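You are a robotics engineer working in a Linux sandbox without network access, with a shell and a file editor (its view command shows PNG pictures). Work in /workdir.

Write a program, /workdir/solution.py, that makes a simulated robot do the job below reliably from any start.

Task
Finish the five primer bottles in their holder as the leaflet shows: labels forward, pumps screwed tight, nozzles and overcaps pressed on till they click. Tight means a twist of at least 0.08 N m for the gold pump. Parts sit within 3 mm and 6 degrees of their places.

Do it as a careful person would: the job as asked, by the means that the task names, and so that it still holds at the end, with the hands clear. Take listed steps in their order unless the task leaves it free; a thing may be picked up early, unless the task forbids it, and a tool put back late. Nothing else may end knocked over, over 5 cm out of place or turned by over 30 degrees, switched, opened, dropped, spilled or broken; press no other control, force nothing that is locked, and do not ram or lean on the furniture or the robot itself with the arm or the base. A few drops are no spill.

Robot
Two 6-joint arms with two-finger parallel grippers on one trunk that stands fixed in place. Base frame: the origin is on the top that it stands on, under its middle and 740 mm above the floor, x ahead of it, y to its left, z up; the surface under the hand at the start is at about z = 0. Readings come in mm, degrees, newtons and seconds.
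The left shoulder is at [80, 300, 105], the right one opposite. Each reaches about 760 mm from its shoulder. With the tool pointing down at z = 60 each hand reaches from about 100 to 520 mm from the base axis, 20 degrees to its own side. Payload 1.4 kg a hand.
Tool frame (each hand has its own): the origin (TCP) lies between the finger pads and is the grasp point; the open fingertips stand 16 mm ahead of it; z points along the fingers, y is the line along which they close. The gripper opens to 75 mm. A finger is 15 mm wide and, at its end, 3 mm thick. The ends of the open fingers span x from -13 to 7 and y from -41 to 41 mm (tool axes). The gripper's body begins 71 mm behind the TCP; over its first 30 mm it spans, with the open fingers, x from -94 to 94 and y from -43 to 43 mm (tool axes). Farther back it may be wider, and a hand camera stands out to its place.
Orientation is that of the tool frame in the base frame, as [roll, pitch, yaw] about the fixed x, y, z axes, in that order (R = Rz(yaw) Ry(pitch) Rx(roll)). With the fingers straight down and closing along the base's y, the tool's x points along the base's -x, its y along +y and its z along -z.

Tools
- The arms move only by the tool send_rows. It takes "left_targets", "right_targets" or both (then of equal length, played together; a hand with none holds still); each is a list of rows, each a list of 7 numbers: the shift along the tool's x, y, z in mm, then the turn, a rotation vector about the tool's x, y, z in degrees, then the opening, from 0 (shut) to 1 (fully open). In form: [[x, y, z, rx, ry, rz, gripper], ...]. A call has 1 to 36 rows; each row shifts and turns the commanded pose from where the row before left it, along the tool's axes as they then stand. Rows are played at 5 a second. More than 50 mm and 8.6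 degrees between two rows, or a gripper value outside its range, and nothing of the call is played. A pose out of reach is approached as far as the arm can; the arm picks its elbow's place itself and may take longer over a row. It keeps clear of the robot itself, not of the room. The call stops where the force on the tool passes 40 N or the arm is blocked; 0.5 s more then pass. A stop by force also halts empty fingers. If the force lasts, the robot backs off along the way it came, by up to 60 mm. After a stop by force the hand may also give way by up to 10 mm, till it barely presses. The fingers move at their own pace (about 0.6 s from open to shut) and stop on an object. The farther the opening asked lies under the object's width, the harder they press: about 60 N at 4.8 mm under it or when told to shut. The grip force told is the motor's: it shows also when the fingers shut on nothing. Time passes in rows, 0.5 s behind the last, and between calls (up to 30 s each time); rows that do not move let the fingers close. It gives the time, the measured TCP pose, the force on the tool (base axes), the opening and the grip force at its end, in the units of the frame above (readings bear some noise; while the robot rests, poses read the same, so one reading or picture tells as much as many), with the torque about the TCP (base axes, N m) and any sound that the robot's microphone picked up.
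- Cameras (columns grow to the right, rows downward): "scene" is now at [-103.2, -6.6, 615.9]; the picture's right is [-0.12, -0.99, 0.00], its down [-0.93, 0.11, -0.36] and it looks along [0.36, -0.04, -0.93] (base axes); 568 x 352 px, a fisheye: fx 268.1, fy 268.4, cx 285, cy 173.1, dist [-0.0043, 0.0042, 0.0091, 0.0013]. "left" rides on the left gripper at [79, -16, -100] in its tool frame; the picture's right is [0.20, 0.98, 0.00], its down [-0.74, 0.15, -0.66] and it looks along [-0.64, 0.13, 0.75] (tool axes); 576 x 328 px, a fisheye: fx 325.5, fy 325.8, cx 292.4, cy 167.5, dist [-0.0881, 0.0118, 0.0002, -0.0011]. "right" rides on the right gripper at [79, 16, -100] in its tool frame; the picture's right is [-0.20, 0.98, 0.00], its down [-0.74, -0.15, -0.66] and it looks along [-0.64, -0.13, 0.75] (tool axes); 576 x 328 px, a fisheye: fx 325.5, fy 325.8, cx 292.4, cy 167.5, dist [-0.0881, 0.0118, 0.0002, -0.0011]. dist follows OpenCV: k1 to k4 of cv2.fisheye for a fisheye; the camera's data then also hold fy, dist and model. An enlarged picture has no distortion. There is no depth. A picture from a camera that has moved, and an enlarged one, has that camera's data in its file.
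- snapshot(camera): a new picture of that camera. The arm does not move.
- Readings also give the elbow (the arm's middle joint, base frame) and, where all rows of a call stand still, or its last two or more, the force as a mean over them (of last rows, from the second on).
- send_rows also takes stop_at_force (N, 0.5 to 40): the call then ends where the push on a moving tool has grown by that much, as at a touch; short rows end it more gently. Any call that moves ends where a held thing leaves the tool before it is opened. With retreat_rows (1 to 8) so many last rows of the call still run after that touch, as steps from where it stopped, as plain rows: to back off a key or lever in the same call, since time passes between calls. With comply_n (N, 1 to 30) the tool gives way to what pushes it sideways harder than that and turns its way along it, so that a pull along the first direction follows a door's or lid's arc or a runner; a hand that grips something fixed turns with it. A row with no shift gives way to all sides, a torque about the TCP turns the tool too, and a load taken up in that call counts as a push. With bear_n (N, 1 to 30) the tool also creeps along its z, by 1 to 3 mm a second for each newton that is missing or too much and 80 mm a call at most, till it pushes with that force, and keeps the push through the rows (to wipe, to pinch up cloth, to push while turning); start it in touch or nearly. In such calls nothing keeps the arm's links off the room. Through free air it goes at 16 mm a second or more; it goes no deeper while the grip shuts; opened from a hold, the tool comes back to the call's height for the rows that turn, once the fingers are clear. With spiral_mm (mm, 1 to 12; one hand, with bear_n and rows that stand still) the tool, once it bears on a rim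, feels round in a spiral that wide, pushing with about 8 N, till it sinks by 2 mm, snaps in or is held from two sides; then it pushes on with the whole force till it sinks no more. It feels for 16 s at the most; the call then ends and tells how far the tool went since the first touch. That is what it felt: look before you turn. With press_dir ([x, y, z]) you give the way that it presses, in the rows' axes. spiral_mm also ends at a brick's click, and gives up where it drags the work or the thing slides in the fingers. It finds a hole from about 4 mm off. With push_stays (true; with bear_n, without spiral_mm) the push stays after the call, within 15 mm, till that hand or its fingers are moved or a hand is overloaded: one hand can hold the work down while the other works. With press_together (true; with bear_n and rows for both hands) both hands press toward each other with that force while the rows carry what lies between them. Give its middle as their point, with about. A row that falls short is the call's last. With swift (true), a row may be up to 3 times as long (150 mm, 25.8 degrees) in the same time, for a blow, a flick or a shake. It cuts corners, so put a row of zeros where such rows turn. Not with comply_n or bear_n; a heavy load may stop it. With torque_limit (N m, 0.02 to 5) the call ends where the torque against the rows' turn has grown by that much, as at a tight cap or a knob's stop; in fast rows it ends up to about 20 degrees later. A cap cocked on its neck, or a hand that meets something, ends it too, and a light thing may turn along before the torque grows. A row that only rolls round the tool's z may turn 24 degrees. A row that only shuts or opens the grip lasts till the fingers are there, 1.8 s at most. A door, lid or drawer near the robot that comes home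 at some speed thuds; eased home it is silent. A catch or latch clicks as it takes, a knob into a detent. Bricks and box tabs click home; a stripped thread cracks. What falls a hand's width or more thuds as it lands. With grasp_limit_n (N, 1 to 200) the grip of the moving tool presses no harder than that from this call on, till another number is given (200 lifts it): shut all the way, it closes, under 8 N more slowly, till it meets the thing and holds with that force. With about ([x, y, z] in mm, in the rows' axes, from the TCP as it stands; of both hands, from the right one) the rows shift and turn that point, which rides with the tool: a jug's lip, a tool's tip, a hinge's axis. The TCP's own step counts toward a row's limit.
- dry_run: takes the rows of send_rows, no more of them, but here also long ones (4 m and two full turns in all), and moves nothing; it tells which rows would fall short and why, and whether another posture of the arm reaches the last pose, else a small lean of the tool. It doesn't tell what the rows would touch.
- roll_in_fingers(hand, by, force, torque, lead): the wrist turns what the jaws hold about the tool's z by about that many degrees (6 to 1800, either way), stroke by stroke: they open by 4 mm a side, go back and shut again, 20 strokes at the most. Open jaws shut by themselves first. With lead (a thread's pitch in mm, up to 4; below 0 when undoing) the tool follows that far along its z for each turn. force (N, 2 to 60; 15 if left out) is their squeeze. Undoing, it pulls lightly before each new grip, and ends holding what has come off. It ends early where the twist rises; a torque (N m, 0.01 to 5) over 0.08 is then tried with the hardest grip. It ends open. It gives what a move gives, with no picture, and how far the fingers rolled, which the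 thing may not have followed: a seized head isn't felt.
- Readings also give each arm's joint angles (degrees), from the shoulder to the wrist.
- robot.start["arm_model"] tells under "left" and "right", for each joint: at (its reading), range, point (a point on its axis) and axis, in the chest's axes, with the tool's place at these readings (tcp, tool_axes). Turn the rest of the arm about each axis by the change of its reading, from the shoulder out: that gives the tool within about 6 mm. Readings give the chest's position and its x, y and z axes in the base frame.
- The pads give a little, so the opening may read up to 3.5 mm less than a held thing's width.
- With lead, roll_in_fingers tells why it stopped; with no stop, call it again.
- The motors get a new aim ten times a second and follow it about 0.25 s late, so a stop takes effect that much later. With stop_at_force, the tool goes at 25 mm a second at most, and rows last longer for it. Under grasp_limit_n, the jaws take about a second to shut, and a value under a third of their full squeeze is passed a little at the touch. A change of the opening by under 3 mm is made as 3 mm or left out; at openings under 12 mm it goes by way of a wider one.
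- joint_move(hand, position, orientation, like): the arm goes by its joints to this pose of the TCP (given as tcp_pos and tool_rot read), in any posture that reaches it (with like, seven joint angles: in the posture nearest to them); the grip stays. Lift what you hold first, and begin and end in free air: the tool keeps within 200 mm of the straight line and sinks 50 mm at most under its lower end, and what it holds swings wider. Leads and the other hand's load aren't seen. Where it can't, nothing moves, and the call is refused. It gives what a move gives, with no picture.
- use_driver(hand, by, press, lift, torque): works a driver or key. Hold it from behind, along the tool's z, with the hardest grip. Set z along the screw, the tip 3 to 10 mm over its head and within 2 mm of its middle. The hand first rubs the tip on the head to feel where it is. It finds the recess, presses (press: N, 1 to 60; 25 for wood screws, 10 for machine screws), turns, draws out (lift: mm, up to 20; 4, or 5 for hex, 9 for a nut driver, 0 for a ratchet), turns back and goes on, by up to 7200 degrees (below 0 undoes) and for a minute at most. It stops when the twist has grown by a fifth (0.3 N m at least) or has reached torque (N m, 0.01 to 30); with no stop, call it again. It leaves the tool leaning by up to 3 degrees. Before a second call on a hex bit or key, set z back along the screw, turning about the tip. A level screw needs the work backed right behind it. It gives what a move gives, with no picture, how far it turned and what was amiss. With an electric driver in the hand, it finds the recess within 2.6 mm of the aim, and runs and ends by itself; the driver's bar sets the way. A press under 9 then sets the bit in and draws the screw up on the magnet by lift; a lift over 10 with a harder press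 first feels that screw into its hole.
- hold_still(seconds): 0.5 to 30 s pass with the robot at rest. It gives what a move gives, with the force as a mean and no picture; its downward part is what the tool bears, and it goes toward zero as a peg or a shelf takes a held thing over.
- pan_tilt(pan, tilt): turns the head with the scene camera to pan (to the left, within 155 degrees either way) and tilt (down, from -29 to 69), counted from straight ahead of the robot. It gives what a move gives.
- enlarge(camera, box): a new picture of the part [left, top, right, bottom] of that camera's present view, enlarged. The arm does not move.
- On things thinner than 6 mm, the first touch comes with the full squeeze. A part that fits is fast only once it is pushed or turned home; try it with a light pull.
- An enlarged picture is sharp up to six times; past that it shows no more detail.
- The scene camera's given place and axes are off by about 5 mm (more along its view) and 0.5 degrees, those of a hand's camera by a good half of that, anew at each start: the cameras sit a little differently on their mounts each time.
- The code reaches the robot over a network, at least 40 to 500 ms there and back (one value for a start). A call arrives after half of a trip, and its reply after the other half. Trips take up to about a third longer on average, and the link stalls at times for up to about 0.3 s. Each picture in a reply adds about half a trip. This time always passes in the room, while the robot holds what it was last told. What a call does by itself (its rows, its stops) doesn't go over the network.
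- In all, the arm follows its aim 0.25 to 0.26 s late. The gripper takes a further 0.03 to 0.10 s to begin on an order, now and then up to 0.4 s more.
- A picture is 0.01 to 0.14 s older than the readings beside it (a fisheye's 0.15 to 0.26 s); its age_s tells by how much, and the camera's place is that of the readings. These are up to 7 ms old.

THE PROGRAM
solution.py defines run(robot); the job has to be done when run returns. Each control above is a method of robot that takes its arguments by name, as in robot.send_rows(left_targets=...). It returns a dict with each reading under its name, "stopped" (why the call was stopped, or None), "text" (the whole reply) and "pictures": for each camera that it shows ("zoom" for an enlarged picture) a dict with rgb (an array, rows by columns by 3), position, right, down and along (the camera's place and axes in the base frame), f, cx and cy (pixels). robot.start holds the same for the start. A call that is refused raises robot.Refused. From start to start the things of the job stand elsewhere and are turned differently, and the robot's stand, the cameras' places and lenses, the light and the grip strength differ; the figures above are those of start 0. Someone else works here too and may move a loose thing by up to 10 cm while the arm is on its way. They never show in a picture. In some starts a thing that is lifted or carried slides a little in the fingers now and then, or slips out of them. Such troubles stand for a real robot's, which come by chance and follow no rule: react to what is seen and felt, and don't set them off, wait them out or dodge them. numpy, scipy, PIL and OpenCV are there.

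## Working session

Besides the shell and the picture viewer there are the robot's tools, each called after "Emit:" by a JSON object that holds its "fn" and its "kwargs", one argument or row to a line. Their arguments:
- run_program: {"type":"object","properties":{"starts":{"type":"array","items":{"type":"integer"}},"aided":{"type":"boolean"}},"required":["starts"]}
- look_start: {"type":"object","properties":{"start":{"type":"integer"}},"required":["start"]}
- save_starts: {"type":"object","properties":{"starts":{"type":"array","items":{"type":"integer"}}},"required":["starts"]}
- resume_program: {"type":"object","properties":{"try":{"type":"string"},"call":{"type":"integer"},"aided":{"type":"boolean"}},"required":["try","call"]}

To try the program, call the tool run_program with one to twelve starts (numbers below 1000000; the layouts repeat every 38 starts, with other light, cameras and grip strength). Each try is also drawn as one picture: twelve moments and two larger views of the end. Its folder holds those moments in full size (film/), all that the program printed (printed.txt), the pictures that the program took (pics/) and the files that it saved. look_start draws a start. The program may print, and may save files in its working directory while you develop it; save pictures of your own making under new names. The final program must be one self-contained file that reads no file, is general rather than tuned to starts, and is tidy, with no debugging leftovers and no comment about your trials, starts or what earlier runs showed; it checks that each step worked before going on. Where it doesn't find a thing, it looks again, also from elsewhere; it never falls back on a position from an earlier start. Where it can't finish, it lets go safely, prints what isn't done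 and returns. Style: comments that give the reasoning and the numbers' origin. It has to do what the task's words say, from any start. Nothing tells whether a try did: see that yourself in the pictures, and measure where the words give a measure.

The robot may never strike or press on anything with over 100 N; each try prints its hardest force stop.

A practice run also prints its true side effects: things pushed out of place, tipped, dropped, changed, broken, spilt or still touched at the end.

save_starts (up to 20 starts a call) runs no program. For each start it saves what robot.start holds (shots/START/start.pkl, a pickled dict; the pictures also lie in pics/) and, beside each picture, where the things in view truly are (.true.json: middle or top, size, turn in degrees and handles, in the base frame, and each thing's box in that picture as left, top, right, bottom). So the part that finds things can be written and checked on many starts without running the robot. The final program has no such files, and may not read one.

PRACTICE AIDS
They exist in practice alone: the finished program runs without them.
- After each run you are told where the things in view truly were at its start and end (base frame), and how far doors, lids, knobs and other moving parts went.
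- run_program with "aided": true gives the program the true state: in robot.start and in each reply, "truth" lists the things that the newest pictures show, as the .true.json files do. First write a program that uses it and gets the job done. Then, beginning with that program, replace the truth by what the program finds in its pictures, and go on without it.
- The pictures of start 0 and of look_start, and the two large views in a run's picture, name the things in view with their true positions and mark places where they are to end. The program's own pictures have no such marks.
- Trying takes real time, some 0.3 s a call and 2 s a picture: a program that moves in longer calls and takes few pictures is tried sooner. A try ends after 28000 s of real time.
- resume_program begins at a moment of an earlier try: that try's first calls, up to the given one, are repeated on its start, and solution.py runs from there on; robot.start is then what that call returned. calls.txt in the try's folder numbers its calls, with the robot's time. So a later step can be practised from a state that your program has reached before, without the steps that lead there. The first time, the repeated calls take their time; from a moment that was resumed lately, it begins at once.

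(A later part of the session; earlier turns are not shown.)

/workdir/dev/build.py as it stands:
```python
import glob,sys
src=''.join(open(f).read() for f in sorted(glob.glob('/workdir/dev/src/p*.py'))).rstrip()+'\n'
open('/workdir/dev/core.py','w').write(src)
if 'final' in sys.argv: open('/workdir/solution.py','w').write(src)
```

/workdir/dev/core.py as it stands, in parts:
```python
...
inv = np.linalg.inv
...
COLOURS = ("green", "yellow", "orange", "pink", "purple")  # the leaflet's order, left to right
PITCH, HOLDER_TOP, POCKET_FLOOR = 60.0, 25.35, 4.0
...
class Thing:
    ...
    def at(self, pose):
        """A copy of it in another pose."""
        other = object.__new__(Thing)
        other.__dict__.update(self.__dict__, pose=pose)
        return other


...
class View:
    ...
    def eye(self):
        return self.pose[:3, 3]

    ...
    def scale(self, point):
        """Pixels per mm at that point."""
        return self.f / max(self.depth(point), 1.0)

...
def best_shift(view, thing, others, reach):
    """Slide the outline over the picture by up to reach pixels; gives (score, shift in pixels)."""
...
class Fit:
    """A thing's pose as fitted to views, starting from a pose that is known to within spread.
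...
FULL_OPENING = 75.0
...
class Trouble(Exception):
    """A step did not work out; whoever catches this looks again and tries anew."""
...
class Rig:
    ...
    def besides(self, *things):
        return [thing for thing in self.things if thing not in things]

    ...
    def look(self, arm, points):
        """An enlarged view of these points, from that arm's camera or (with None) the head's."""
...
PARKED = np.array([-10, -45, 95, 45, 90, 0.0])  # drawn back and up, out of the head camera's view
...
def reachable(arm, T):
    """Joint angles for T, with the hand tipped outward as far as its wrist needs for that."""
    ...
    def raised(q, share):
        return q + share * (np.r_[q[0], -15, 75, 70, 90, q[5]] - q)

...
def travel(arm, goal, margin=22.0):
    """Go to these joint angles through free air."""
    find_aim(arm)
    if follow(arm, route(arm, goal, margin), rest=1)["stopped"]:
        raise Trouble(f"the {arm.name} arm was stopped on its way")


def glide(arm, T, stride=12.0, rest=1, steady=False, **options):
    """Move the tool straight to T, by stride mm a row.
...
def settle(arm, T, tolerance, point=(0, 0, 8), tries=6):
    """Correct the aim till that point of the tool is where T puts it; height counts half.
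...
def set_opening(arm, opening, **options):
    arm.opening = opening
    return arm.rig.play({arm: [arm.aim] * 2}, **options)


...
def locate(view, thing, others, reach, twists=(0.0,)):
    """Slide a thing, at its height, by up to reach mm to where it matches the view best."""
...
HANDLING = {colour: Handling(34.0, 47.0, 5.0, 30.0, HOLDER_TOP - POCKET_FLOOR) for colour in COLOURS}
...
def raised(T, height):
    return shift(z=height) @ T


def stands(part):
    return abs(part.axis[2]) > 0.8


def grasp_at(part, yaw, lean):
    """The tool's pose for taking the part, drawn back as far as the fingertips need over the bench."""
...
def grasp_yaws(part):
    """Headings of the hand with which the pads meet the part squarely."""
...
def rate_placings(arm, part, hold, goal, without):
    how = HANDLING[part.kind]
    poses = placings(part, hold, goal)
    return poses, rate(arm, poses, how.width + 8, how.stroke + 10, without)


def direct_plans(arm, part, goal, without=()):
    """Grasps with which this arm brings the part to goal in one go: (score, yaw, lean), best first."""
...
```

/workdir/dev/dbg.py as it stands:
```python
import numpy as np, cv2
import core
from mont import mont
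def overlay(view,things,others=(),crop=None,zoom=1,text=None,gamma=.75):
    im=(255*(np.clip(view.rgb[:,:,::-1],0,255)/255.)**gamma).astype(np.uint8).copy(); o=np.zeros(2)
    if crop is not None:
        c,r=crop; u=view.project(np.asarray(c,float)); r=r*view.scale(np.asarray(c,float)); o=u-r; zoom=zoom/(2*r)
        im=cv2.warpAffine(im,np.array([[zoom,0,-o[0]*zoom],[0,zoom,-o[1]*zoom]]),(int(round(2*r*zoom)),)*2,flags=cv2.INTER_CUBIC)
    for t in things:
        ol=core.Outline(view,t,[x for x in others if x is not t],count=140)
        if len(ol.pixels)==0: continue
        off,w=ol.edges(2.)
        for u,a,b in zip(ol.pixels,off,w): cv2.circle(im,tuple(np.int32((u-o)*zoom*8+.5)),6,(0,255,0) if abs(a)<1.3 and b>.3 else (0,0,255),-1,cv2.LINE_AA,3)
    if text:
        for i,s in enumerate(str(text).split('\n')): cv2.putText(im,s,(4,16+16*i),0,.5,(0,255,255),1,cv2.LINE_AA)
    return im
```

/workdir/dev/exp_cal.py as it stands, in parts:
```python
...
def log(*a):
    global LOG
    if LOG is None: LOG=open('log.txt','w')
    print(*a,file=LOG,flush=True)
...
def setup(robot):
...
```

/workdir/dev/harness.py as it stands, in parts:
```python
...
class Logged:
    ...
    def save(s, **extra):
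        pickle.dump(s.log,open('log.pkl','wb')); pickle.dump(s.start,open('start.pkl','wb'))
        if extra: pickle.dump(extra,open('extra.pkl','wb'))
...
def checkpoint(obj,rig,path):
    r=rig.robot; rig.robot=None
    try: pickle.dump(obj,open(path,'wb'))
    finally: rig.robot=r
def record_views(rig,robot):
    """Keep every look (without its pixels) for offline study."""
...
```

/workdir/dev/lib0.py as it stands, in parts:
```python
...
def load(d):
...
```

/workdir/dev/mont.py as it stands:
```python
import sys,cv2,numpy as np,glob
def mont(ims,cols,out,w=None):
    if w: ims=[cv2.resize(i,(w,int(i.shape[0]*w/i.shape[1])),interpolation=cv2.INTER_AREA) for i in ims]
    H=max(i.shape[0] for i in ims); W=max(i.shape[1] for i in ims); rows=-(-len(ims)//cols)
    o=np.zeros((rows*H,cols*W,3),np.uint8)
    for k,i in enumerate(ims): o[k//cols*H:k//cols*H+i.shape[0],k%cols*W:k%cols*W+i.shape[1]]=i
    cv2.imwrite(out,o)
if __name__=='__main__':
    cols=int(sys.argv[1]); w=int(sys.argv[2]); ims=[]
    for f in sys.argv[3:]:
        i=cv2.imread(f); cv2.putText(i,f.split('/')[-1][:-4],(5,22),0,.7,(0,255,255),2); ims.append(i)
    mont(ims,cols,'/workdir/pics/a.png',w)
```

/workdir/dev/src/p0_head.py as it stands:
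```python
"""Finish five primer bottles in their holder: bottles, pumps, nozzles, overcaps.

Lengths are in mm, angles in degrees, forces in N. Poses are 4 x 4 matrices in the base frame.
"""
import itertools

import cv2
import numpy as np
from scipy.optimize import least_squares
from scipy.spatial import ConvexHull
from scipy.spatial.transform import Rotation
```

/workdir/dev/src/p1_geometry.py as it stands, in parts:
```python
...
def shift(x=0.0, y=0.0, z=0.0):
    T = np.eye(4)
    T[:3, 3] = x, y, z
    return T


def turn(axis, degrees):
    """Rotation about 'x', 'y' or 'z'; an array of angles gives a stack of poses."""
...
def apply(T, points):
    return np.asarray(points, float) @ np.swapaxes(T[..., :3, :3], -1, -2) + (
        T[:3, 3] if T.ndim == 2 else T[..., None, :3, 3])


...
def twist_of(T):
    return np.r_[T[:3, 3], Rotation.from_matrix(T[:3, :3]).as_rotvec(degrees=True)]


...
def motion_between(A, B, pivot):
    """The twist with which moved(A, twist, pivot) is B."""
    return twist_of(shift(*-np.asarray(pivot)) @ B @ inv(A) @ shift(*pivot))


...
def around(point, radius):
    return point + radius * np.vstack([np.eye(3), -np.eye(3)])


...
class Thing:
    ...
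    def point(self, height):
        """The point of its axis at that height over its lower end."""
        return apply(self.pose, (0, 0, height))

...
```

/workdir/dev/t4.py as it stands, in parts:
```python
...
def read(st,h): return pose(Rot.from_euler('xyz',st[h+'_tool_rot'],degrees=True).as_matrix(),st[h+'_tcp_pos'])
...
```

Emit:
{"fn": "run_program", "kwargs": {
  "starts": [0,1,3,7]
}}

```text
start 0: the program ran to its end; ended at 138 s after 71 calls; force stops 0; side effects: none; picture: runs/014_start0/film.png
truly, at the start (base frame, mm): green primer bottle middle [292.0, 362.0, 38.0], turned 12.0 degrees; yellow primer bottle middle [423.0, 209.0, 38.0], turned 169.0 degrees; orange primer bottle middle [285.0, 285.0, 38.0], turned 2.0 degrees; pink primer bottle middle [209.0, 177.0, 38.0], turned -145.0 degrees; purple primer bottle middle [417.0, -66.0, 38.0], turned 22.0 degrees; gold pump middle [429.0, -19.0, 13.0], turned 13.0 degrees; white nozzle middle [213.0, 310.0, 7.0], turned -11.0 degrees; round overcap middle [145.0, -9.0, 15.0], turned -153.0 degrees; gold pump middle [483.0, -159.0, 12.0], turned 132.0 degrees; round overcap middle [172.0, -327.0, 15.0], turned -60.0 degrees; gold pump middle [150.0, -191.0, 12.0], turned 175.0 degrees; round overcap middle [317.0, -298.0, 15.0], turned -124.0 degrees; gold pump middle [529.0, -294.0, 12.0], turned -41.0 degrees; round overcap middle [238.0, -41.0, 15.0], turned -56.0 degrees; gold pump middle [240.0, -294.0, 12.0], turned -46.0 degrees; white nozzle middle [359.0, 227.0, 7.0], turned -113.0 degrees
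truly, at the end (base frame, mm): green primer bottle middle [292.0, 362.0, 38.0], turned 12.0 degrees; yellow primer bottle middle [423.0, 209.0, 38.0], turned 169.0 degrees; orange primer bottle middle [285.0, 285.0, 38.0], turned 2.0 degrees; pink primer bottle middle [209.0, 177.0, 38.0], turned -145.0 degrees; purple primer bottle middle [417.0, -66.0, 38.0], turned 22.0 degrees; gold pump middle [429.0, -19.0, 13.0], turned 13.0 degrees; white nozzle middle [213.0, 310.0, 7.0], turned -11.0 degrees; round overcap middle [145.0, -9.0, 15.0], turned -153.0 degrees; gold pump middle [483.0, -159.0, 12.0], turned 132.0 degrees; white nozzle middle [230.0, 103.0, 7.0], turned -93.0 degrees; round overcap middle [172.0, -327.0, 15.0], turned -60.0 degrees; gold pump middle [150.0, -191.0, 12.0], turned 175.0 degrees; white nozzle middle [104.0, -122.0, 7.0], turned -68.0 degrees; round overcap middle [317.0, -298.0, 15.0], turned -124.0 degrees; gold pump middle [529.0, -294.0, 12.0], turned -41.0 degrees; white nozzle middle [155.0, 161.0, 7.0], turned 89.0 degrees

start 1: the program ran to its end; ended at 105 s after 72 calls; force stops 0; side effects: none; picture: runs/014_start1/film.png
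truly, at the start (base frame, mm): green primer bottle middle [385.0, 267.0, 38.0], turned 159.0 degrees; yellow primer bottle middle [457.0, 328.0, 38.0], turned -82.0 degrees; orange primer bottle middle [425.0, 185.0, 38.0], turned -35.0 degrees; pink primer bottle middle [93.0, 152.0, 38.0], turned 128.0 degrees; purple primer bottle middle [476.0, 42.0, 38.0], turned 66.0 degrees; gold pump middle [454.0, -131.0, 12.0], turned 80.0 degrees; round overcap middle [308.0, -248.0, 15.0], turned 113.0 degrees; gold pump middle [260.0, -140.0, 13.0], turned -40.0 degrees; round overcap middle [250.0, -298.0, 15.0], turned 162.0 degrees; gold pump middle [530.0, -260.0, 12.0], turned 83.0 degrees; white nozzle middle [280.0, 313.0, 7.0], turned -40.0 degrees; round overcap middle [426.0, -77.0, 15.0], turned 116.0 degrees; gold pump middle [386.0, 83.0, 12.0], turned -161.0 degrees; round overcap middle [421.0, -6.0, 15.0], turned -169.0 degrees; gold pump middle [168.0, -94.0, 12.0], turned -75.0 degrees; white nozzle middle [370.0, 173.0, 7.0], turned 48.0 degrees
truly, at the end (base frame, mm): green primer bottle middle [385.0, 267.0, 38.0], turned 159.0 degrees; yellow primer bottle middle [457.0, 328.0, 38.0], turned -82.0 degrees; orange primer bottle middle [425.0, 185.0, 38.0], turned -35.0 degrees; pink primer bottle middle [93.0, 152.0, 38.0], turned 128.0 degrees; purple primer bottle middle [476.0, 42.0, 38.0], turned 66.0 degrees; gold pump middle [454.0, -131.0, 12.0], turned 80.0 degrees; white nozzle middle [214.0, 7.0, 7.0], turned 144.0 degrees; round overcap middle [308.0, -248.0, 15.0], turned 113.0 degrees; gold pump middle [260.0, -140.0, 13.0], turned -40.0 degrees; white nozzle middle [68.0, -62.0, 7.0], turned -91.0 degrees; round overcap middle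 [250.0, -298.0, 15.0], turned 162.0 degrees; gold pump middle [530.0, -260.0, 12.0], turned 83.0 degrees; white nozzle middle [280.0, 313.0, 7.0], turned -40.0 degrees; round overcap middle [426.0, -77.0, 15.0], turned 116.0 degrees; gold pump middle [386.0, 83.0, 12.0], turned -161.0 degrees; white nozzle middle [212.0, 131.0, 7.0], turned 156.0 degrees

start 3: the program ran to its end; ended at 130 s after 73 calls; force stops 0; side effects: none; picture: runs/014_start3/film.png
truly, at the start (base frame, mm): green primer bottle middle [353.0, 171.0, 38.0], turned -96.0 degrees; yellow primer bottle middle [298.0, 418.0, 38.0], turned 23.0 degrees; orange primer bottle middle [253.0, 286.0, 38.0], turned 59.0 degrees; pink primer bottle middle [385.0, 474.0, 38.0], turned 74.0 degrees; purple primer bottle middle [287.0, 349.0, 38.0], turned 24.0 degrees; gold pump middle [111.0, -159.0, 12.0], turned -149.0 degrees; white nozzle middle [442.0, 332.0, 7.0], turned -26.0 degrees; round overcap middle [136.0, -220.0, 15.0], turned 128.0 degrees; gold pump middle [411.0, 98.0, 12.0], turned -89.0 degrees; round overcap middle [533.0, -178.0, 15.0], turned 44.0 degrees; gold pump middle [169.0, -47.0, 12.0], turned 115.0 degrees; round overcap middle [361.0, -350.0, 15.0], turned -160.0 degrees; gold pump middle [506.0, -72.0, 13.0], turned 82.0 degrees; round overcap middle [447.0, -26.0, 15.0], turned -116.0 degrees; gold pump middle [434.0, -267.0, 13.0], turned 48.0 degrees; white nozzle middle [404.0, 146.0, 7.0], turned -177.0 degrees
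truly, at the end (base frame, mm): green primer bottle middle [353.0, 171.0, 38.0], turned -96.0 degrees; yellow primer bottle middle [298.0, 418.0, 38.0], turned 23.0 degrees; orange primer bottle middle [253.0, 286.0, 38.0], turned 59.0 degrees; pink primer bottle middle [385.0, 474.0, 38.0], turned 74.0 degrees; purple primer bottle middle [287.0, 349.0, 38.0], turned 24.0 degrees; gold pump middle [111.0, -159.0, 12.0], turned -149.0 degrees; white nozzle middle [442.0, 332.0, 7.0], turned -26.0 degrees; round overcap middle [136.0, -220.0, 15.0], turned 128.0 degrees; gold pump middle [411.0, 98.0, 12.0], turned -89.0 degrees; white nozzle middle [239.0, 117.0, 7.0], turned 127.0 degrees; round overcap middle [533.0, -178.0, 15.0], turned 44.0 degrees; gold pump middle [169.0, -47.0, 12.0], turned 115.0 degrees; white nozzle middle [195.0, 47.0, 7.0], turned -131.0 degrees; round overcap middle [361.0, -350.0, 15.0], turned -160.0 degrees; gold pump middle [506.0, -72.0, 13.0], turned 82.0 degrees; white nozzle middle [185.0, 234.0, 7.0], turned -95.0 degrees

start 7: the program ran to its end; ended at 131 s after 72 calls; force stops 0; side effects: none; picture: runs/014_start7/film.png
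truly, at the start (base frame, mm): green primer bottle middle [347.0, 123.0, 38.0], turned -89.0 degrees; yellow primer bottle middle [432.0, -91.0, 38.0], turned -117.0 degrees; orange primer bottle middle [144.0, 83.0, 38.0], turned -33.0 degrees; pink primer bottle middle [273.0, 233.0, 38.0], turned -41.0 degrees; purple primer bottle middle [429.0, 61.0, 38.0], turned -149.0 degrees; gold pump middle [398.0, -410.0, 12.0], turned 17.0 degrees; round overcap middle [218.0, -170.0, 15.0], turned 94.0 degrees; gold pump middle [191.0, -394.0, 12.0], turned -26.0 degrees; round overcap middle [283.0, -372.0, 15.0], turned -150.0 degrees; gold pump middle [498.0, -406.0, 12.0], turned 7.0 degrees; white nozzle middle [380.0, 73.0, 7.0], turned -94.0 degrees; round overcap middle [375.0, -86.0, 15.0], turned -97.0 degrees; gold pump middle [130.0, -136.0, 12.0], turned 104.0 degrees; white nozzle middle [313.0, -163.0, 7.0], turned 106.0 degrees; round overcap middle [512.0, -234.0, 15.0], turned 106.0 degrees; gold pump middle [303.0, -115.0, 12.0], turned -179.0 degrees
truly, at the end (base frame, mm): green primer bottle middle [347.0, 123.0, 38.0], turned -89.0 degrees; yellow primer bottle middle [432.0, -91.0, 38.0], turned -117.0 degrees; orange primer bottle middle [144.0, 83.0, 38.0], turned -33.0 degrees; pink primer bottle middle [273.0, 233.0, 38.0], turned -41.0 degrees; purple primer bottle middle [429.0, 61.0, 38.0], turned -149.0 degrees; gold pump middle [398.0, -410.0, 12.0], turned 17.0 degrees; white nozzle middle [36.0, -102.0, 7.0], turned 141.0 degrees; round overcap middle [218.0, -170.0, 15.0], turned 94.0 degrees; gold pump middle [191.0, -394.0, 12.0], turned -26.0 degrees; white nozzle middle [147.0, -35.0, 7.0], turned 118.0 degrees; round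 overcap middle [283.0, -372.0, 15.0], turned -150.0 degrees; gold pump middle [498.0, -406.0, 12.0], turned 7.0 degrees; white nozzle middle [380.0, 73.0, 7.0], turned -94.0 degrees; round overcap middle [375.0, -86.0, 15.0], turned -97.0 degrees; gold pump middle [130.0, -136.0, 12.0], turned 104.0 degrees; round overcap middle [512.0, -234.0, 15.0], turned 106.0 degrees
```

```bash
cd /workdir; for d in runs/014_*; do echo $d; cut -c1-230 $d/log.txt | sed "s/, dtype=float64//g; s/array//g; s/'left'/L/g; s/'right'/R/g" | awk 'NR==1{print gsub(/'"'"'S'"'"'/,""), gsub(/'"'"'F'"'"'/,"")} NR>1 && NR<6'; done; sed -n 6,20p runs/014_start0/log.txt | sed "s/, dtype=float64//g; s/array//g"
```

```text
runs/014_start0
15 3
rack [  60.5 -240.5    0.     0.     0.     0. ] holder [301.8  -2.3   0.    0.    0.   -0.3]
left [ 0.   0.2 -0.3  1.7 -0.3  0.1] [ 1.2 -2.  -5.4 -0.1  0.5 -0.1] [ 7.7 -1.2 -2.1  0.  -0.3 -0. ]
right [-0.2 -0.4 -1.   3.6  0.2  0.5] [ 2.2  1.8 -0.2 -0.1  0.  -0. ] [11.6 -1.9 -4.  -0.1  0.2 -0. ]
checkpoint at call 71
runs/014_start1
15 3
rack [  60.7 -240.4    0.     0.     0.     0. ] holder [302.2  46.1   0.    0.    0.   -0.4]
left [-0.1  0.6 -0.9 -3.5 -0.6  3.1] [-2.3  0.2  1.8  0.2 -0.3  0. ] [-11.9   1.2  -0.   -0.2  -1.    0. ]
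right [-1.  -0.3 -0.2  0.7 -1.9  0.5] [-0.1 -4.7 -1.3  0.1  0.  -0.1] [ 5.7 -4.3 -1.4 -0.1 -0.7 -0. ]
checkpoint at call 72
runs/014_start3
15 3
rack [  60.3 -240.5    0.     0.     0.     0. ] holder [298.7 101.7   0.    0.    0.   -0.1]
left [-0.2  0.3 -0.9 -1.5 -1.2 -2.5] [-2.   2.1  3.6  0.2 -0.1  0.3] [-7.7  2.  -0.3  0.  -1.   0. ]
right [ 0.2  0.5 -0.7 -3.   1.1  3.2] [ 3.  -2.4  2.2 -0.1  0.1  0. ] [-14.8   0.2  -0.5   0.2  -0.9   0. ]
checkpoint at call 73
runs/014_start7
15 3
rack [  60.7 -240.     0.     0.     0.     0. ] holder [251.    0.9   0.    0.    0.   -0.2]
left [-0.1  0.2 -0.6 -4.5  0.1  2.2] [-0.5 -1.   6.6  0.2  0.   0.1] [-17.1   1.7   2.5   0.1  -0.5   0. ]
right [-0.7  0.2 -0.4 -0.1 -1.7  0.7] [-0.2 -1.5  1.3  0.  -0.1 -0. ] [ 1.6 -0.9  0.6 -0.2 -0.6 -0. ]
checkpoint at call 72
green [292.  362.   37.9] [('left', ([[ 31.8, 372. ,   0. ]])), ('right', ([]))] 0.07
yellow [423.  209.   37.9] [('left', ([[31.8, 79. ,  0. ]])), ('right', ([]))] 0.06
orange [285.  285.   37.9] [('left', ([[ 31.6, 272. ,   0. ]])), ('right', ([]))] 0.06
pink [209.  177.   37.9] [('left', ([[ 31.3, 215. ,   8. ]])), ('right', ([[ 30.4, 125. ,  23. ]]))] 0.08
purple [417.  -66.   37.9] [('left', ([[ 30.4, 292. ,  23. ]])), ('right', ([[ 31.8, 292. ,   0. ]]))] 0.09
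pump [430.1 -22.8  13.1] [('left', ([[ 24.1, 288.8,  35. ]])), ('right', ([]))] 0.04
pump [ 483.1 -161.5   11.9] [('left', ([])), ('right', ([[18.1, 41.3, 23. ]]))] 0.01
pump [ 149.9 -193.2   11.9] [('left', ([])), ('right', ([]))] 0.01
pump [ 527.9 -297.3   11.9] [('left', ([])), ('right', ([[29.7, 48.8, 35. ]]))] 0.03
pump [ 239.7 -296.3   12. ] [('left', ([])), ('right', ([[22.7, 43.3, 23. ]]))] 0.03
```

```bash
cd /workdir/dev; cat > src/p9_handling.py <<'EOF'


# ======================================================================================
# Taking a part and putting it down
# ======================================================================================

def look_at(arm, point, radius=62.0):
    """A close view; a field of this size is still sharp, yet does not resolve the glossy rims."""
    return arm.rig.look(arm, around(point, radius))


def measure(view, thing, others, reach, spread, twists=(0.0,), pivot=None):
    """A thing's pose in a view, if it lies within reach mm of where it was thought to be; else None."""
    start = locate(view, thing, others, reach, twists)
    fit = Fit([view], thing, others, spread, reach=6, pivot=pivot, start=start)
    trace("measure", view, thing, fit, others)
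    return fit.pose if fit.score > 0.55 and fit.seen > 0.3 else None


def inspect(arm, part, reach):
    """Measure a loose part anew with the hand's camera. The bench fixes its height and tilt."""
    view = look_at(arm, part.middle, 62 + reach)
    twists = (0, -7, 7) if part.kind in COLOURS or not stands(part) else (0,)
    pose = measure(view, part, arm.rig.besides(part), reach, (reach, reach, 0.7, 0.4, 0.4, 8), twists)
    if pose is None:
        raise Trouble(f"the {part.kind} is not where it was seen")
    part.pose = pose


def measure_hold(arm, view, spread):
    """Measure how the held part sits. The pads centre it and keep it square to them."""
    part = arm.held
    pivot = part.point(HANDLING[part.kind].height)
    others = arm.rig.besides(part)
    pixels = best_shift(view, part, others, 2 * max(spread[:3]) * view.scale(pivot))[1]
    start = shift(*view.pose[:3, :2] @ pixels / view.scale(pivot)) @ part.pose
    fit = Fit([view], part, others, spread, reach=7, axes=arm.pose[:3, :3], pivot=pivot, start=start)
    trace("hold", view, part, fit, others)
    if fit.score < 0.55:
        raise Trouble(f"the {part.kind} is not in the fingers as it should be")
    part.pose, arm.hold = fit.pose, inv(arm.pose) @ fit.pose


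def pick(arm, part, yaw, lean):
    how = HANDLING[part.kind]

    def grasp():
        return grasp_at(part, min(grasp_yaws(part), key=lambda each: abs((each - yaw + 180) % 360 - 180)), lean)

    arm.opening = FULL_OPENING
    travel(arm, reachable(arm, raised(grasp(), 60)))
    inspect(arm, part, 12.0)
    arm.opening = how.opening
    glide(arm, raised(grasp(), 16))
    inspect(arm, part, 4.0)
    if glide(arm, grasp(), stride=5, stop_at_force=14)["stopped"]:
        raise Trouble(f"the fingers met something beside the {part.kind}")
    settle(arm, grasp(), 0.8)
    set_opening(arm, 0.0, grasp_limit_n=how.squeeze)
    trace("gripped", arm)
    if not how.width - 4.5 < arm.width < how.width + 1.5:
        raise Trouble(f"the fingers did not get hold of the {part.kind}")
    arm.held, arm.hold = part, inv(arm.pose) @ part.pose
    arm.hold[1, 3] -= apply(arm.hold, (0, 0, how.height))[1]
    glide(arm, raised(arm.pose, 30))
    measure_hold(arm, look_at(arm, part.middle), (1.5, 0.3, 0.8, 0.7, 3, 2))


def let_go(arm, rise):
    part = arm.held
    arm.held = None
    set_opening(arm, HANDLING[part.kind].width + 9)
    glide(arm, raised(arm.pose, rise))
EOF
cat >> src/p0_head.py <<'EOF'


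def trace(*what):  # DEV
    if HOOK: HOOK[0](*what)  # DEV
HOOK = []  # DEV
EOF
python build.py
cat >> exp_cal.py <<'EOF'
from dbg import overlay
class Tracer:
    def __init__(s,g,robot): s.g,s.robot,s.ims=g,robot,[]; HOOK[:]=[s]
    def __call__(s,what,*a):
        n=s.robot.n
        if what in('measure','hold'):
            view,thing,fit,others=a; d=motion_between(thing.pose,fit.pose,fit.pivot)
            if what=='hold': arm=[x for x in s.g.arms if x.held is thing][0]; d=np.kron(np.eye(2),arm.pose[:3,:3].T)@d
            log(f'  [{n}] {what} {thing.kind} score {fit.score:.2f} seen {fit.seen:.2f} moved',d)
            s.show(view,[thing.at(fit.pose)],others,f'{n} {what} {fit.score:.2f}')
        elif what=='gripped': log(f'  [{n}] gripped width',a[0].width,'force',s.g.readings[a[0].name+'_finger_force'])
        else: log(f'  [{n}]',what,*a)
    def show(s,view,things,others=(),text=''):
        os.makedirs('dbg',exist_ok=True); cv2.imwrite(f'dbg/{s.robot.n:04d}_{len(s.ims)%10}.jpg',overlay(view,things,others,text=text)); s.ims.append(1)
def resume(robot,path):
    g=pickle.load(open(path,'rb')); g.robot=robot; g.readings=robot.start; record_views(g,robot); return g
def brief(r):
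    keep=[l for l in r['text'].split('\n') if not any(k in l for k in('_tcp_pos','tool_rot','joint angles','elbow','chest','head pan','joints allow','clock','_ft_force','wrist_torque','gripper_width','finger_force','mean force'))]
    return f"stopped={r['stopped']} "+' | '.join(keep)
def felt(a,r): return np.array(r[a.name+'_ft_force']),np.array(r[a.name+'_wrist_torque'])*100
EOF
cat > ../solution.py <<'EOF'
import sys; sys.path.insert(0,'/workdir/dev')
from exp_cal import *
def run(robot):
    robot=Logged(robot)
    try:
        g=setup(robot); tr=Tracer(g,robot); last=None
        for i,kind in enumerate(COLOURS):
            p=[p for p in g.parts if p.kind==kind][0]; local=shift(0,120-60*i,POCKET_FLOOR); goal=g.H.pose@local
            plans=sorted([(pl,a.side,a) for a in g.arms for pl in direct_plans(a,p,goal)],key=lambda x:x[0])
            if not plans: log('no plan',kind); continue
            (sc,yaw,lean),_,a=plans[-1]; log('==',kind,a.name,round(yaw),lean,'clock',g.readings['clock'])
            if last and last is not a: travel(last,PARKED)
            last=a; pick(a,p,yaw,lean); how=HANDLING[kind]
            poses,scores=rate_placings(a,p,a.hold,goal,[p]); k=scores.argmax(); spin=turn('z',180*k)
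            travel(a,reachable(a,raised(poses[k],how.stroke+22)))
            v=look_at(a,apply(goal,(0,0,45)),85); measure_hold(a,v,(1,.3,1.5,.7,2,1))
            Hp=measure(v,g.H,g.besides(g.H),4,(2,2,1,.3,.3,.5),pivot=goal[:3,3])
            if Hp is not None: goal=Hp@local
            T=goal@spin@inv(a.hold)
            glide(a,raised(T,how.stroke+4),stride=6); settle(a,raised(T,how.stroke+4),.6,point=a.hold[:3,3])
            log('  before',motion_between(raised(goal@spin,how.stroke+4),p.pose,p.pose[:3,3]),felt(a,g.readings))
            r=glide(a,raised(T,-6),stride=4,steady=True,stop_at_force=10)
            log('  after',motion_between(goal@spin,p.pose,p.pose[:3,3]),felt(a,r),brief(r))
            let_go(a,35)
            v=look_at(a,apply(goal,(0,0,45)),85); pose=measure(v,p,g.besides(p),5,(3,3,3,2,2,4)); Hp=measure(v,g.H,g.besides(g.H),4,(2,2,1,.3,.3,.5),pivot=goal[:3,3])
            if pose is not None and Hp is not None: log('  seat',twist_of(inv(Hp@local@spin)@pose))
            p.pose=g.H.pose@local@spin; p.seated=True
        travel(last,PARKED); log('checkpoint',robot.n); checkpoint(g,g,'rig2.pkl')
    finally: robot.save(views=robot.views)
EOF
python -c "import ast;ast.parse(open('/workdir/solution.py').read())"; python -c "import exp_cal"
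```

```text
(no output)
```

Emit:
{"fn": "run_program", "kwargs": {
  "starts": [0,1,3,7]
}}

```text
start 0: the program ran to its end; ended at 338 s after 190 calls; force stops 0; side effects: none; picture: runs/015_start0/film.png
truly, at the start (base frame, mm): green primer bottle middle [292.0, 362.0, 38.0], turned 12.0 degrees; yellow primer bottle middle [423.0, 209.0, 38.0], turned 169.0 degrees; orange primer bottle middle [285.0, 285.0, 38.0], turned 2.0 degrees; pink primer bottle middle [209.0, 177.0, 38.0], turned -145.0 degrees; purple primer bottle middle [417.0, -66.0, 38.0], turned 22.0 degrees; gold pump middle [429.0, -19.0, 13.0], turned 13.0 degrees; white nozzle middle [213.0, 310.0, 7.0], turned -11.0 degrees; round overcap middle [145.0, -9.0, 15.0], turned -153.0 degrees; gold pump middle [483.0, -159.0, 12.0], turned 132.0 degrees; round overcap middle [172.0, -327.0, 15.0], turned -60.0 degrees; gold pump middle [150.0, -191.0, 12.0], turned 175.0 degrees; round overcap middle [317.0, -298.0, 15.0], turned -124.0 degrees; gold pump middle [529.0, -294.0, 12.0], turned -41.0 degrees; round overcap middle [238.0, -41.0, 15.0], turned -56.0 degrees; gold pump middle [240.0, -294.0, 12.0], turned -46.0 degrees; white nozzle middle [359.0, 227.0, 7.0], turned -113.0 degrees
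truly, at the end (base frame, mm): green primer bottle middle [301.0, 120.0, 44.0], turned -90.0 degrees; yellow primer bottle middle [301.0, 60.0, 44.0], turned 90.0 degrees; orange primer bottle middle [301.0, 0.0, 44.0], turned 90.0 degrees; pink primer bottle middle [301.0, -60.0, 44.0], turned -90.0 degrees; purple primer bottle middle [301.0, -120.0, 44.0], turned 90.0 degrees; gold pump middle [429.0, -19.0, 13.0], turned 13.0 degrees; white nozzle middle [213.0, 310.0, 7.0], turned -11.0 degrees; round overcap middle [145.0, -9.0, 15.0], turned -153.0 degrees; gold pump middle [483.0, -159.0, 12.0], turned 132.0 degrees; white nozzle middle [230.0, 103.0, 7.0], turned -93.0 degrees; round overcap middle [172.0, -327.0, 15.0], turned -60.0 degrees; gold pump middle [150.0, -191.0, 12.0], turned 175.0 degrees; round overcap middle [317.0, -298.0, 15.0], turned -124.0 degrees; gold pump middle [529.0, -294.0, 12.0], turned -41.0 degrees; white nozzle middle [155.0, 161.0, 7.0], turned 89.0 degrees; round overcap middle [238.0, -41.0, 15.0], turned -56.0 degrees

start 1: the program ran to its end; ended at 246 s after 179 calls; force stops 0; side effects: none; picture: runs/015_start1/film.png
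truly, at the start (base frame, mm): green primer bottle middle [385.0, 267.0, 38.0], turned 159.0 degrees; yellow primer bottle middle [457.0, 328.0, 38.0], turned -82.0 degrees; orange primer bottle middle [425.0, 185.0, 38.0], turned -35.0 degrees; pink primer bottle middle [93.0, 152.0, 38.0], turned 128.0 degrees; purple primer bottle middle [476.0, 42.0, 38.0], turned 66.0 degrees; gold pump middle [454.0, -131.0, 12.0], turned 80.0 degrees; round overcap middle [308.0, -248.0, 15.0], turned 113.0 degrees; gold pump middle [260.0, -140.0, 13.0], turned -40.0 degrees; round overcap middle [250.0, -298.0, 15.0], turned 162.0 degrees; gold pump middle [530.0, -260.0, 12.0], turned 83.0 degrees; white nozzle middle [280.0, 313.0, 7.0], turned -40.0 degrees; round overcap middle [426.0, -77.0, 15.0], turned 116.0 degrees; gold pump middle [386.0, 83.0, 12.0], turned -161.0 degrees; round overcap middle [421.0, -6.0, 15.0], turned -169.0 degrees; gold pump middle [168.0, -94.0, 12.0], turned -75.0 degrees; white nozzle middle [370.0, 173.0, 7.0], turned 48.0 degrees
truly, at the end (base frame, mm): green primer bottle middle [301.0, 169.0, 44.0], turned 90.0 degrees; yellow primer bottle middle [301.0, 109.0, 44.0], turned -90.0 degrees; orange primer bottle middle [300.0, 50.0, 44.0], turned -90.0 degrees; pink primer bottle middle [301.0, -10.0, 44.0], turned -90.0 degrees; purple primer bottle middle [301.0, -70.0, 44.0], turned 90.0 degrees; gold pump middle [454.0, -131.0, 12.0], turned 80.0 degrees; white nozzle middle [214.0, 7.0, 7.0], turned 144.0 degrees; round overcap middle [308.0, -248.0, 15.0], turned 113.0 degrees; gold pump middle [260.0, -140.0, 13.0], turned -40.0 degrees; white nozzle middle [68.0, -62.0, 7.0], turned -91.0 degrees; round overcap middle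 [250.0, -298.0, 15.0], turned 162.0 degrees; gold pump middle [530.0, -260.0, 12.0], turned 83.0 degrees; white nozzle middle [280.0, 313.0, 7.0], turned -40.0 degrees; round overcap middle [426.0, -77.0, 15.0], turned 116.0 degrees; gold pump middle [386.0, 83.0, 12.0], turned -161.0 degrees; white nozzle middle [212.0, 131.0, 7.0], turned 156.0 degrees

start 3: the program ran to its end; ended at 307 s after 180 calls; force stops 0; side effects: none; picture: runs/015_start3/film.png
truly, at the start (base frame, mm): green primer bottle middle [353.0, 171.0, 38.0], turned -96.0 degrees; yellow primer bottle middle [298.0, 418.0, 38.0], turned 23.0 degrees; orange primer bottle middle [253.0, 286.0, 38.0], turned 59.0 degrees; pink primer bottle middle [385.0, 474.0, 38.0], turned 74.0 degrees; purple primer bottle middle [287.0, 349.0, 38.0], turned 24.0 degrees; gold pump middle [111.0, -159.0, 12.0], turned -149.0 degrees; white nozzle middle [442.0, 332.0, 7.0], turned -26.0 degrees; round overcap middle [136.0, -220.0, 15.0], turned 128.0 degrees; gold pump middle [411.0, 98.0, 12.0], turned -89.0 degrees; round overcap middle [533.0, -178.0, 15.0], turned 44.0 degrees; gold pump middle [169.0, -47.0, 12.0], turned 115.0 degrees; round overcap middle [361.0, -350.0, 15.0], turned -160.0 degrees; gold pump middle [506.0, -72.0, 13.0], turned 82.0 degrees; round overcap middle [447.0, -26.0, 15.0], turned -116.0 degrees; gold pump middle [434.0, -267.0, 13.0], turned 48.0 degrees; white nozzle middle [404.0, 146.0, 7.0], turned -177.0 degrees
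truly, at the end (base frame, mm): green primer bottle middle [301.0, 221.0, 44.0], turned -90.0 degrees; yellow primer bottle middle [302.0, 160.0, 44.0], turned -90.0 degrees; orange primer bottle middle [302.0, 100.0, 44.0], turned -90.0 degrees; pink primer bottle middle [301.0, 40.0, 44.0], turned -89.0 degrees; purple primer bottle middle [301.0, -20.0, 44.0], turned -90.0 degrees; gold pump middle [111.0, -159.0, 12.0], turned -149.0 degrees; white nozzle middle [442.0, 332.0, 7.0], turned -26.0 degrees; round overcap middle [136.0, -220.0, 15.0], turned 128.0 degrees; gold pump middle [411.0, 98.0, 12.0], turned -89.0 degrees; white nozzle middle [239.0, 117.0, 7.0], turned 127.0 degrees; round overcap middle [533.0, -178.0, 15.0], turned 44.0 degrees; gold pump middle [169.0, -47.0, 12.0], turned 115.0 degrees; white nozzle middle [195.0, 47.0, 7.0], turned -131.0 degrees; round overcap middle [361.0, -350.0, 15.0], turned -160.0 degrees; gold pump middle [506.0, -72.0, 13.0], turned 82.0 degrees; white nozzle middle [185.0, 234.0, 7.0], turned -95.0 degrees

start 7: the program ran to its end; ended at 298 s after 188 calls; force stops 0; side effects: none; picture: runs/015_start7/film.png
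truly, at the start (base frame, mm): green primer bottle middle [347.0, 123.0, 38.0], turned -89.0 degrees; yellow primer bottle middle [432.0, -91.0, 38.0], turned -117.0 degrees; orange primer bottle middle [144.0, 83.0, 38.0], turned -33.0 degrees; pink primer bottle middle [273.0, 233.0, 38.0], turned -41.0 degrees; purple primer bottle middle [429.0, 61.0, 38.0], turned -149.0 degrees; gold pump middle [398.0, -410.0, 12.0], turned 17.0 degrees; round overcap middle [218.0, -170.0, 15.0], turned 94.0 degrees; gold pump middle [191.0, -394.0, 12.0], turned -26.0 degrees; round overcap middle [283.0, -372.0, 15.0], turned -150.0 degrees; gold pump middle [498.0, -406.0, 12.0], turned 7.0 degrees; white nozzle middle [380.0, 73.0, 7.0], turned -94.0 degrees; round overcap middle [375.0, -86.0, 15.0], turned -97.0 degrees; gold pump middle [130.0, -136.0, 12.0], turned 104.0 degrees; white nozzle middle [313.0, -163.0, 7.0], turned 106.0 degrees; round overcap middle [512.0, -234.0, 15.0], turned 106.0 degrees; gold pump middle [303.0, -115.0, 12.0], turned -179.0 degrees
truly, at the end (base frame, mm): green primer bottle middle [251.0, 120.0, 44.0], turned -90.0 degrees; yellow primer bottle middle [251.0, 60.0, 44.0], turned -90.0 degrees; orange primer bottle middle [251.0, 0.0, 44.0], turned -90.0 degrees; pink primer bottle middle [251.0, -60.0, 44.0], turned -90.0 degrees; purple primer bottle middle [251.0, -120.0, 44.0], turned 90.0 degrees; gold pump middle [398.0, -410.0, 12.0], turned 17.0 degrees; white nozzle middle [36.0, -102.0, 7.0], turned 141.0 degrees; round overcap middle [218.0, -170.0, 15.0], turned 94.0 degrees; gold pump middle [191.0, -394.0, 12.0], turned -26.0 degrees; white nozzle middle [147.0, -35.0, 7.0], turned 118.0 degrees; round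 overcap middle [283.0, -372.0, 15.0], turned -150.0 degrees; gold pump middle [498.0, -406.0, 12.0], turned 7.0 degrees; white nozzle middle [380.0, 73.0, 7.0], turned -94.0 degrees; round overcap middle [375.0, -86.0, 15.0], turned -97.0 degrees; gold pump middle [130.0, -136.0, 12.0], turned 104.0 degrees; white nozzle middle [313.0, -163.0, 7.0], turned 106.0 degrees
```

```bash
cd /workdir; cat dev/mont.py >/dev/null; for s in 0 7; do tail -n +6 runs/015_start$s/log.txt | sed 's/array//g' | cut -c1-260 | head -36; done; grep -h checkpoint runs/015_*/log.txt; grep -h "after" runs/015_*/log.txt | cut -c1-120
```

```text
== green left 372 0 clock 136.6
  [73] measure green score 0.97 seen 0.53 moved [ 0.6 -1.9 -0.8  0.2 -0.  -0.5]
  [75] measure green score 0.97 seen 0.55 moved [ 1.  -0.3  0.1  0.1  0.   0.1]
  [78] gripped width 33.4 force 29.3
  [80] hold green score 0.89 seen 0.52 moved [ 0.8 -0.  -0.8 -0.1 -0.3  0.1]
  [82] hold green score 0.87 seen 0.51 moved [ 0.5 -0.  -0.6 -0.2 -0.3 -0.4]
  [82] measure holder score 0.90 seen 0.46 moved [-0.2  0.4 -0.1  0.   0.1 -0.1]
  before [ 0.2  0.8 -0.3  0.1  0.  -0. ] (([ 0.2,  0.1, -0.1]), ([ 1.,  4., -3.]))
  after [ 1.1 -0.1  2.2 -0.3 -0.4  0.1] (([ 1.5, -2.3,  8. ]), ([-10.,  17.,  -1.])) stopped=None 
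  [93] measure green score 0.85 seen 0.43 moved [-0.6  0.6  0.8 -0.2  0.2 -0.1]
  [93] measure holder score 0.83 seen 0.59 moved [-0.3  1.3  0.3 -0.2  0.1 -0.2]
  seat [ 0.5 -0.6  2.7 -0.3 -0.3  0.1]
== yellow left 79 0 clock 174.2
  [95] measure yellow score 0.89 seen 0.68 moved [ 1.  -4.1 -0.2  0.3  0.1 -0.6]
  [97] measure yellow score 0.90 seen 0.68 moved [ 0.1  0.  -0.2  0.1  0.1  0.5]
  [103] gripped width 33.6 force 28.1
  [105] hold yellow score 0.87 seen 0.66 moved [-0.2  0.1  0.5 -0.3 -0.2 -0.5]
  [107] hold yellow score 0.95 seen 0.65 moved [-0.  -0.1  0.1  0.2 -0.   0.2]
  [107] measure holder score 0.89 seen 0.41 moved [ 0.1  0.4  0.2 -0.1  0.1  0.2]
  before [ 0.2  0.9 -0.7  0.   0.1  0.4] (([ 0. , -1. , -0.3]), ([-5.,  1., -1.]))
  after [ 0.8  0.1  1.8 -0.3 -0.1  0.3] (([ 0.8, -1.2,  3.7]), ([10., -6.,  1.])) stopped=None 
  [118] measure yellow score 0.97 seen 0.56 moved [-1.3 -0.5  0.1  0.5 -0.  -0.2]
  [118] measure holder score 0.81 seen 0.41 moved [-0.8 -0.1  0.3  0.   0.  -0. ]
  seat [-0.6 -0.4  1.9 -0.2  0.1  0.3]
== orange left 272 0 clock 216.6
  [120] measure orange score 0.98 seen 0.68 moved [ 1.9 -1.6  0.  -0.1 -0.1 -0.4]
  [122] measure orange score 0.97 seen 0.68 moved [-0.3 -0.3 -0.3 -0.1  0.1  0.2]
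  [126] gripped width 33.6 force 29.1
  [128] hold orange score 0.93 seen 0.64 moved [-0.2  0.  -0.4 -0.1 -0.4  0.2]
  [130] hold orange score 0.96 seen 0.64 moved [-0.   0.   0.1 -0.1  0.2 -0.1]
  [130] measure holder score 0.82 seen 0.45 moved [ 0.2  0.2  0.4 -0.1  0.1  0.1]
  before [-1.4 -0.2  1.6  0.   0.   0.1] (([-5.2,  5.9, -3.6]), ([-7., -2., -4.]))
  after [-0.3 -1.6  1.7 -0.4 -0.3  0.1] (([ 2.7, -2.4,  4.9]), ([ 9., -8.,  0.])) stopped=None 
  [141] measure orange score 0.94 seen 0.57 moved [-1.1  0.4  0.1  0.5  0.2 -0.2]
  [141] measure holder score 0.84 seen 0.42 moved [-1.2 -0.9  0.2 -0.   0.  -0.2]
  seat [ 0.1 -0.2  2.  -0.1  0.1  0.1]
== green left 271 0 clock 129.3
  [74] measure green score 0.96 seen 0.53 moved [ 0.   1.  -1.4 -0.3  0.3  0. ]
  [76] measure green score 0.81 seen 0.68 moved [ 0.5 -0.2 -0.2  0.1  0.  -0. ]
  [84] gripped width 33.5 force 26.1
  [86] hold green score 0.80 seen 0.47 moved [-0.3  0.2 -0.7 -0.6 -0.3  0.6]
  [88] hold green score 0.77 seen 0.50 moved [ 0.2 -0.3 -0.1  0.5  0.3 -0.3]
  [88] measure holder score 0.79 seen 0.47 moved [-0.6  1.   0.1 -0.1  0.  -0. ]
  before [-0.6 -1.1  0.9 -0.3  0.  -0.1] (([ 0.3, -1.3, -0.1]), ([-1.,  2.,  0.]))
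  after [ 0.7 -1.4  0.9 -0.5 -0.4  0. ] (([ 0.9, -2.7,  5.3]), ([-1., 12.,  4.])) stopped=None 
  [99] measure green score 0.78 seen 0.52 moved [-0.4  1.7  2.8  0.4  0.4  0.5]
  [99] measure holder score 0.82 seen 0.63 moved [-0.4  1.3  0.2 -0.3  0.1  0. ]
  seat [-0.2  0.2  3.5  0.  -0.   0.5]
== yellow left -27 29 clock 166.9
  [101] measure yellow score 0.94 seen 0.52 moved [ 0.6  1.3 -0.3 -0.1 -0.  -0.2]
  [103] measure yellow score 0.81 seen 0.73 moved [ 0.2  0.2  0.2  0.3 -0.1  1.1]
  [108] gripped width 33.7 force 26.6
  [110] hold yellow score 0.84 seen 0.73 moved [ 1.4  0.1 -0.1 -0.1  0.7 -0.3]
  [112] hold yellow score 0.82 seen 0.73 moved [ 0.1 -0.  -0.2  0.1 -0.1 -0. ]
  [112] measure holder score 0.90 seen 0.21 moved [-0.3  0.2 -0.8  0.   0.1  0.2]
  before [-0.4  0.3 -0.3  0.2 -0.1  0.1] (([ 0.7, -0.2, -2.2]), ([ 1.,  2., -4.]))
  after [ 0.7 -0.6  1.5 -0.3 -0.4 -0.2] (([-0.4, -0.4,  4.7]), ([13., 20.,  6.])) stopped=None 
  [122] measure yellow score 0.80 seen 0.58 moved [-0.5  0.5 -0.6  0.8  0.7  0.8]
  [122] measure holder score 0.92 seen 0.25 moved [-0.7 -0.1 -1.5  0.1  0.2  0.1]
== orange left 327 8 clock 199.9
  [124] measure orange score 0.98 seen 0.55 moved [ 0.2  0.5 -0.1 -0.2 -0.1  0. ]
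  [126] measure orange score 0.83 seen 0.56 moved [-0.  -0.2 -0.  -0.1  0.1  0.2]
  [130] gripped width 33.5 force 26.0
  [132] hold orange score 0.80 seen 0.52 moved [-0.4 -0.1 -0.4  0.1 -0.3  0.6]
  [134] hold orange score 0.71 seen 0.53 moved [ 0.8 -0.2 -1.   0.1 -0.5 -0. ]
  [134] measure holder score 0.89 seen 0.20 moved [ 0.3  0.4 -0.1 -0.2  0.   0.2]
  before [ 0.   0.4 -0.7  0.2  0.1 -0.1] (([-0.9,  0.8, -1. ]), ([-2.,  1., -2.]))
  after [-0.5 -0.1  2.1 -0.1 -0.  -0.1] (([ 0.7, -0.2,  2.9]), ([-10.,   6.,  -4.])) stopped=None 
  [142] measure orange score 0.78 seen 0.44 moved [0.3 0.8 0.5 0.5 0.1 0.6]
  [142] measure holder score 0.98 seen 0.30 moved [ 0.2  0.7  0.  -0.2  0.   0.1]
  seat [-0.5  0.2  2.6  0.6 -0.   0.5]
== pink left 319 16 clock 226.8
checkpoint at call 71
checkpoint 190
checkpoint at call 71
checkpoint 179
checkpoint at call 71
checkpoint 180
checkpoint at call 72
checkpoint 188
  after [ 1.1 -0.1  2.2 -0.3 -0.4  0.1] (array([ 1.5, -2.3,  8. ]), array([-10.,  17.,  -1.])) stopped=None 
  after [ 0.8  0.1  1.8 -0.3 -0.1  0.3] (array([ 0.8, -1.2,  3.7]), array([10., -6.,  1.])) stopped=None 
  after [-0.3 -1.6  1.7 -0.4 -0.3  0.1] (array([ 2.7, -2.4,  4.9]), array([ 9., -8.,  0.])) stopped=None 
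  after [ 0.4 -0.4  2.7 -0.4 -0.1  0.1] (array([-1.1,  1.3, -0.1]), array([-1.,  0.,  1.])) stopped=stopped in row 9 (le
  after [-0.1 -0.9 20.6  0.1  0.   0.1] (array([-1. ,  2.1, -1.8]), array([-4., -2., -1.])) stopped=stopped in row 3 (le
  after [ 2.  -0.6  2.5 -0.3 -0.7 -0.2] (array([ 1.5, -0.5,  4.1]), array([ 3., -3., -4.])) stopped=None 
  after [ 0.5 -0.6  1.3 -0.2 -0.3 -0.1] (array([ 2. , -0.6,  5.3]), array([8., 6., 2.])) stopped=None 
  after [-0.1 -0.3  2.4 -0.1 -0.1 -0.3] (array([ 2.5, -2. ,  6.9]), array([-10.,  11.,  -2.])) stopped=None 
  after [ 1.4 -0.1  2.  -0.3 -0.4  0.1] (array([ 1.6, -1.7,  3.4]), array([6., 5., 1.])) stopped=None 
  after [ 0.6 -0.4  1.2 -0.  -0.2 -0.2] (array([ 0.8, -0.1,  3.3]), array([ 0., 12.,  4.])) stopped=None 
  after [-0.3  0.6  2.  -0.   0.   0.1] (array([ 1.8, -0.4,  7.6]), array([ 12., -13.,  -2.])) stopped=None 
  after [-0.  -0.1  2.   0.1  0.   0.1] (array([ 1.3, -0.5,  3.4]), array([-15.,   9.,  -1.])) stopped=None 
  after [0.1 1.2 2.  0.1 0.  0. ] (array([ 0.8, -2. ,  6.7]), array([-14.,  13.,  -4.])) stopped=None 
  after [-0.5  0.8  2.2  0.  -0.1  0.1] (array([ 1.1, -0.8,  4.4]), array([ 2., 11., -2.])) stopped=None 
  after [-0.6  0.8  1.9 -0.3 -0.2 -0. ] (array([ 1.8, -2.3,  3.3]), array([10.,  7.,  1.])) stopped=None 
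  after [ 0.7 -1.4  0.9 -0.5 -0.4  0. ] (array([ 0.9, -2.7,  5.3]), array([-1., 12.,  4.])) stopped=None 
  after [ 0.7 -0.6  1.5 -0.3 -0.4 -0.2] (array([-0.4, -0.4,  4.7]), array([13., 20.,  6.])) stopped=None 
  after [-0.5 -0.1  2.1 -0.1 -0.  -0.1] (array([ 0.7, -0.2,  2.9]), array([-10.,   6.,  -4.])) stopped=None 
  after [ 0.2 -0.4  1.7 -0.5 -0.3 -0. ] (array([ 1.6, -1.9,  3.5]), array([ 0.,  5., -1.])) stopped=None 
  after [ 0.2 -0.9  1.7 -0.5 -0.3  0.1] (array([-3.4,  6.5, -1.2]), array([-5., -1., -1.])) stopped=None 
```

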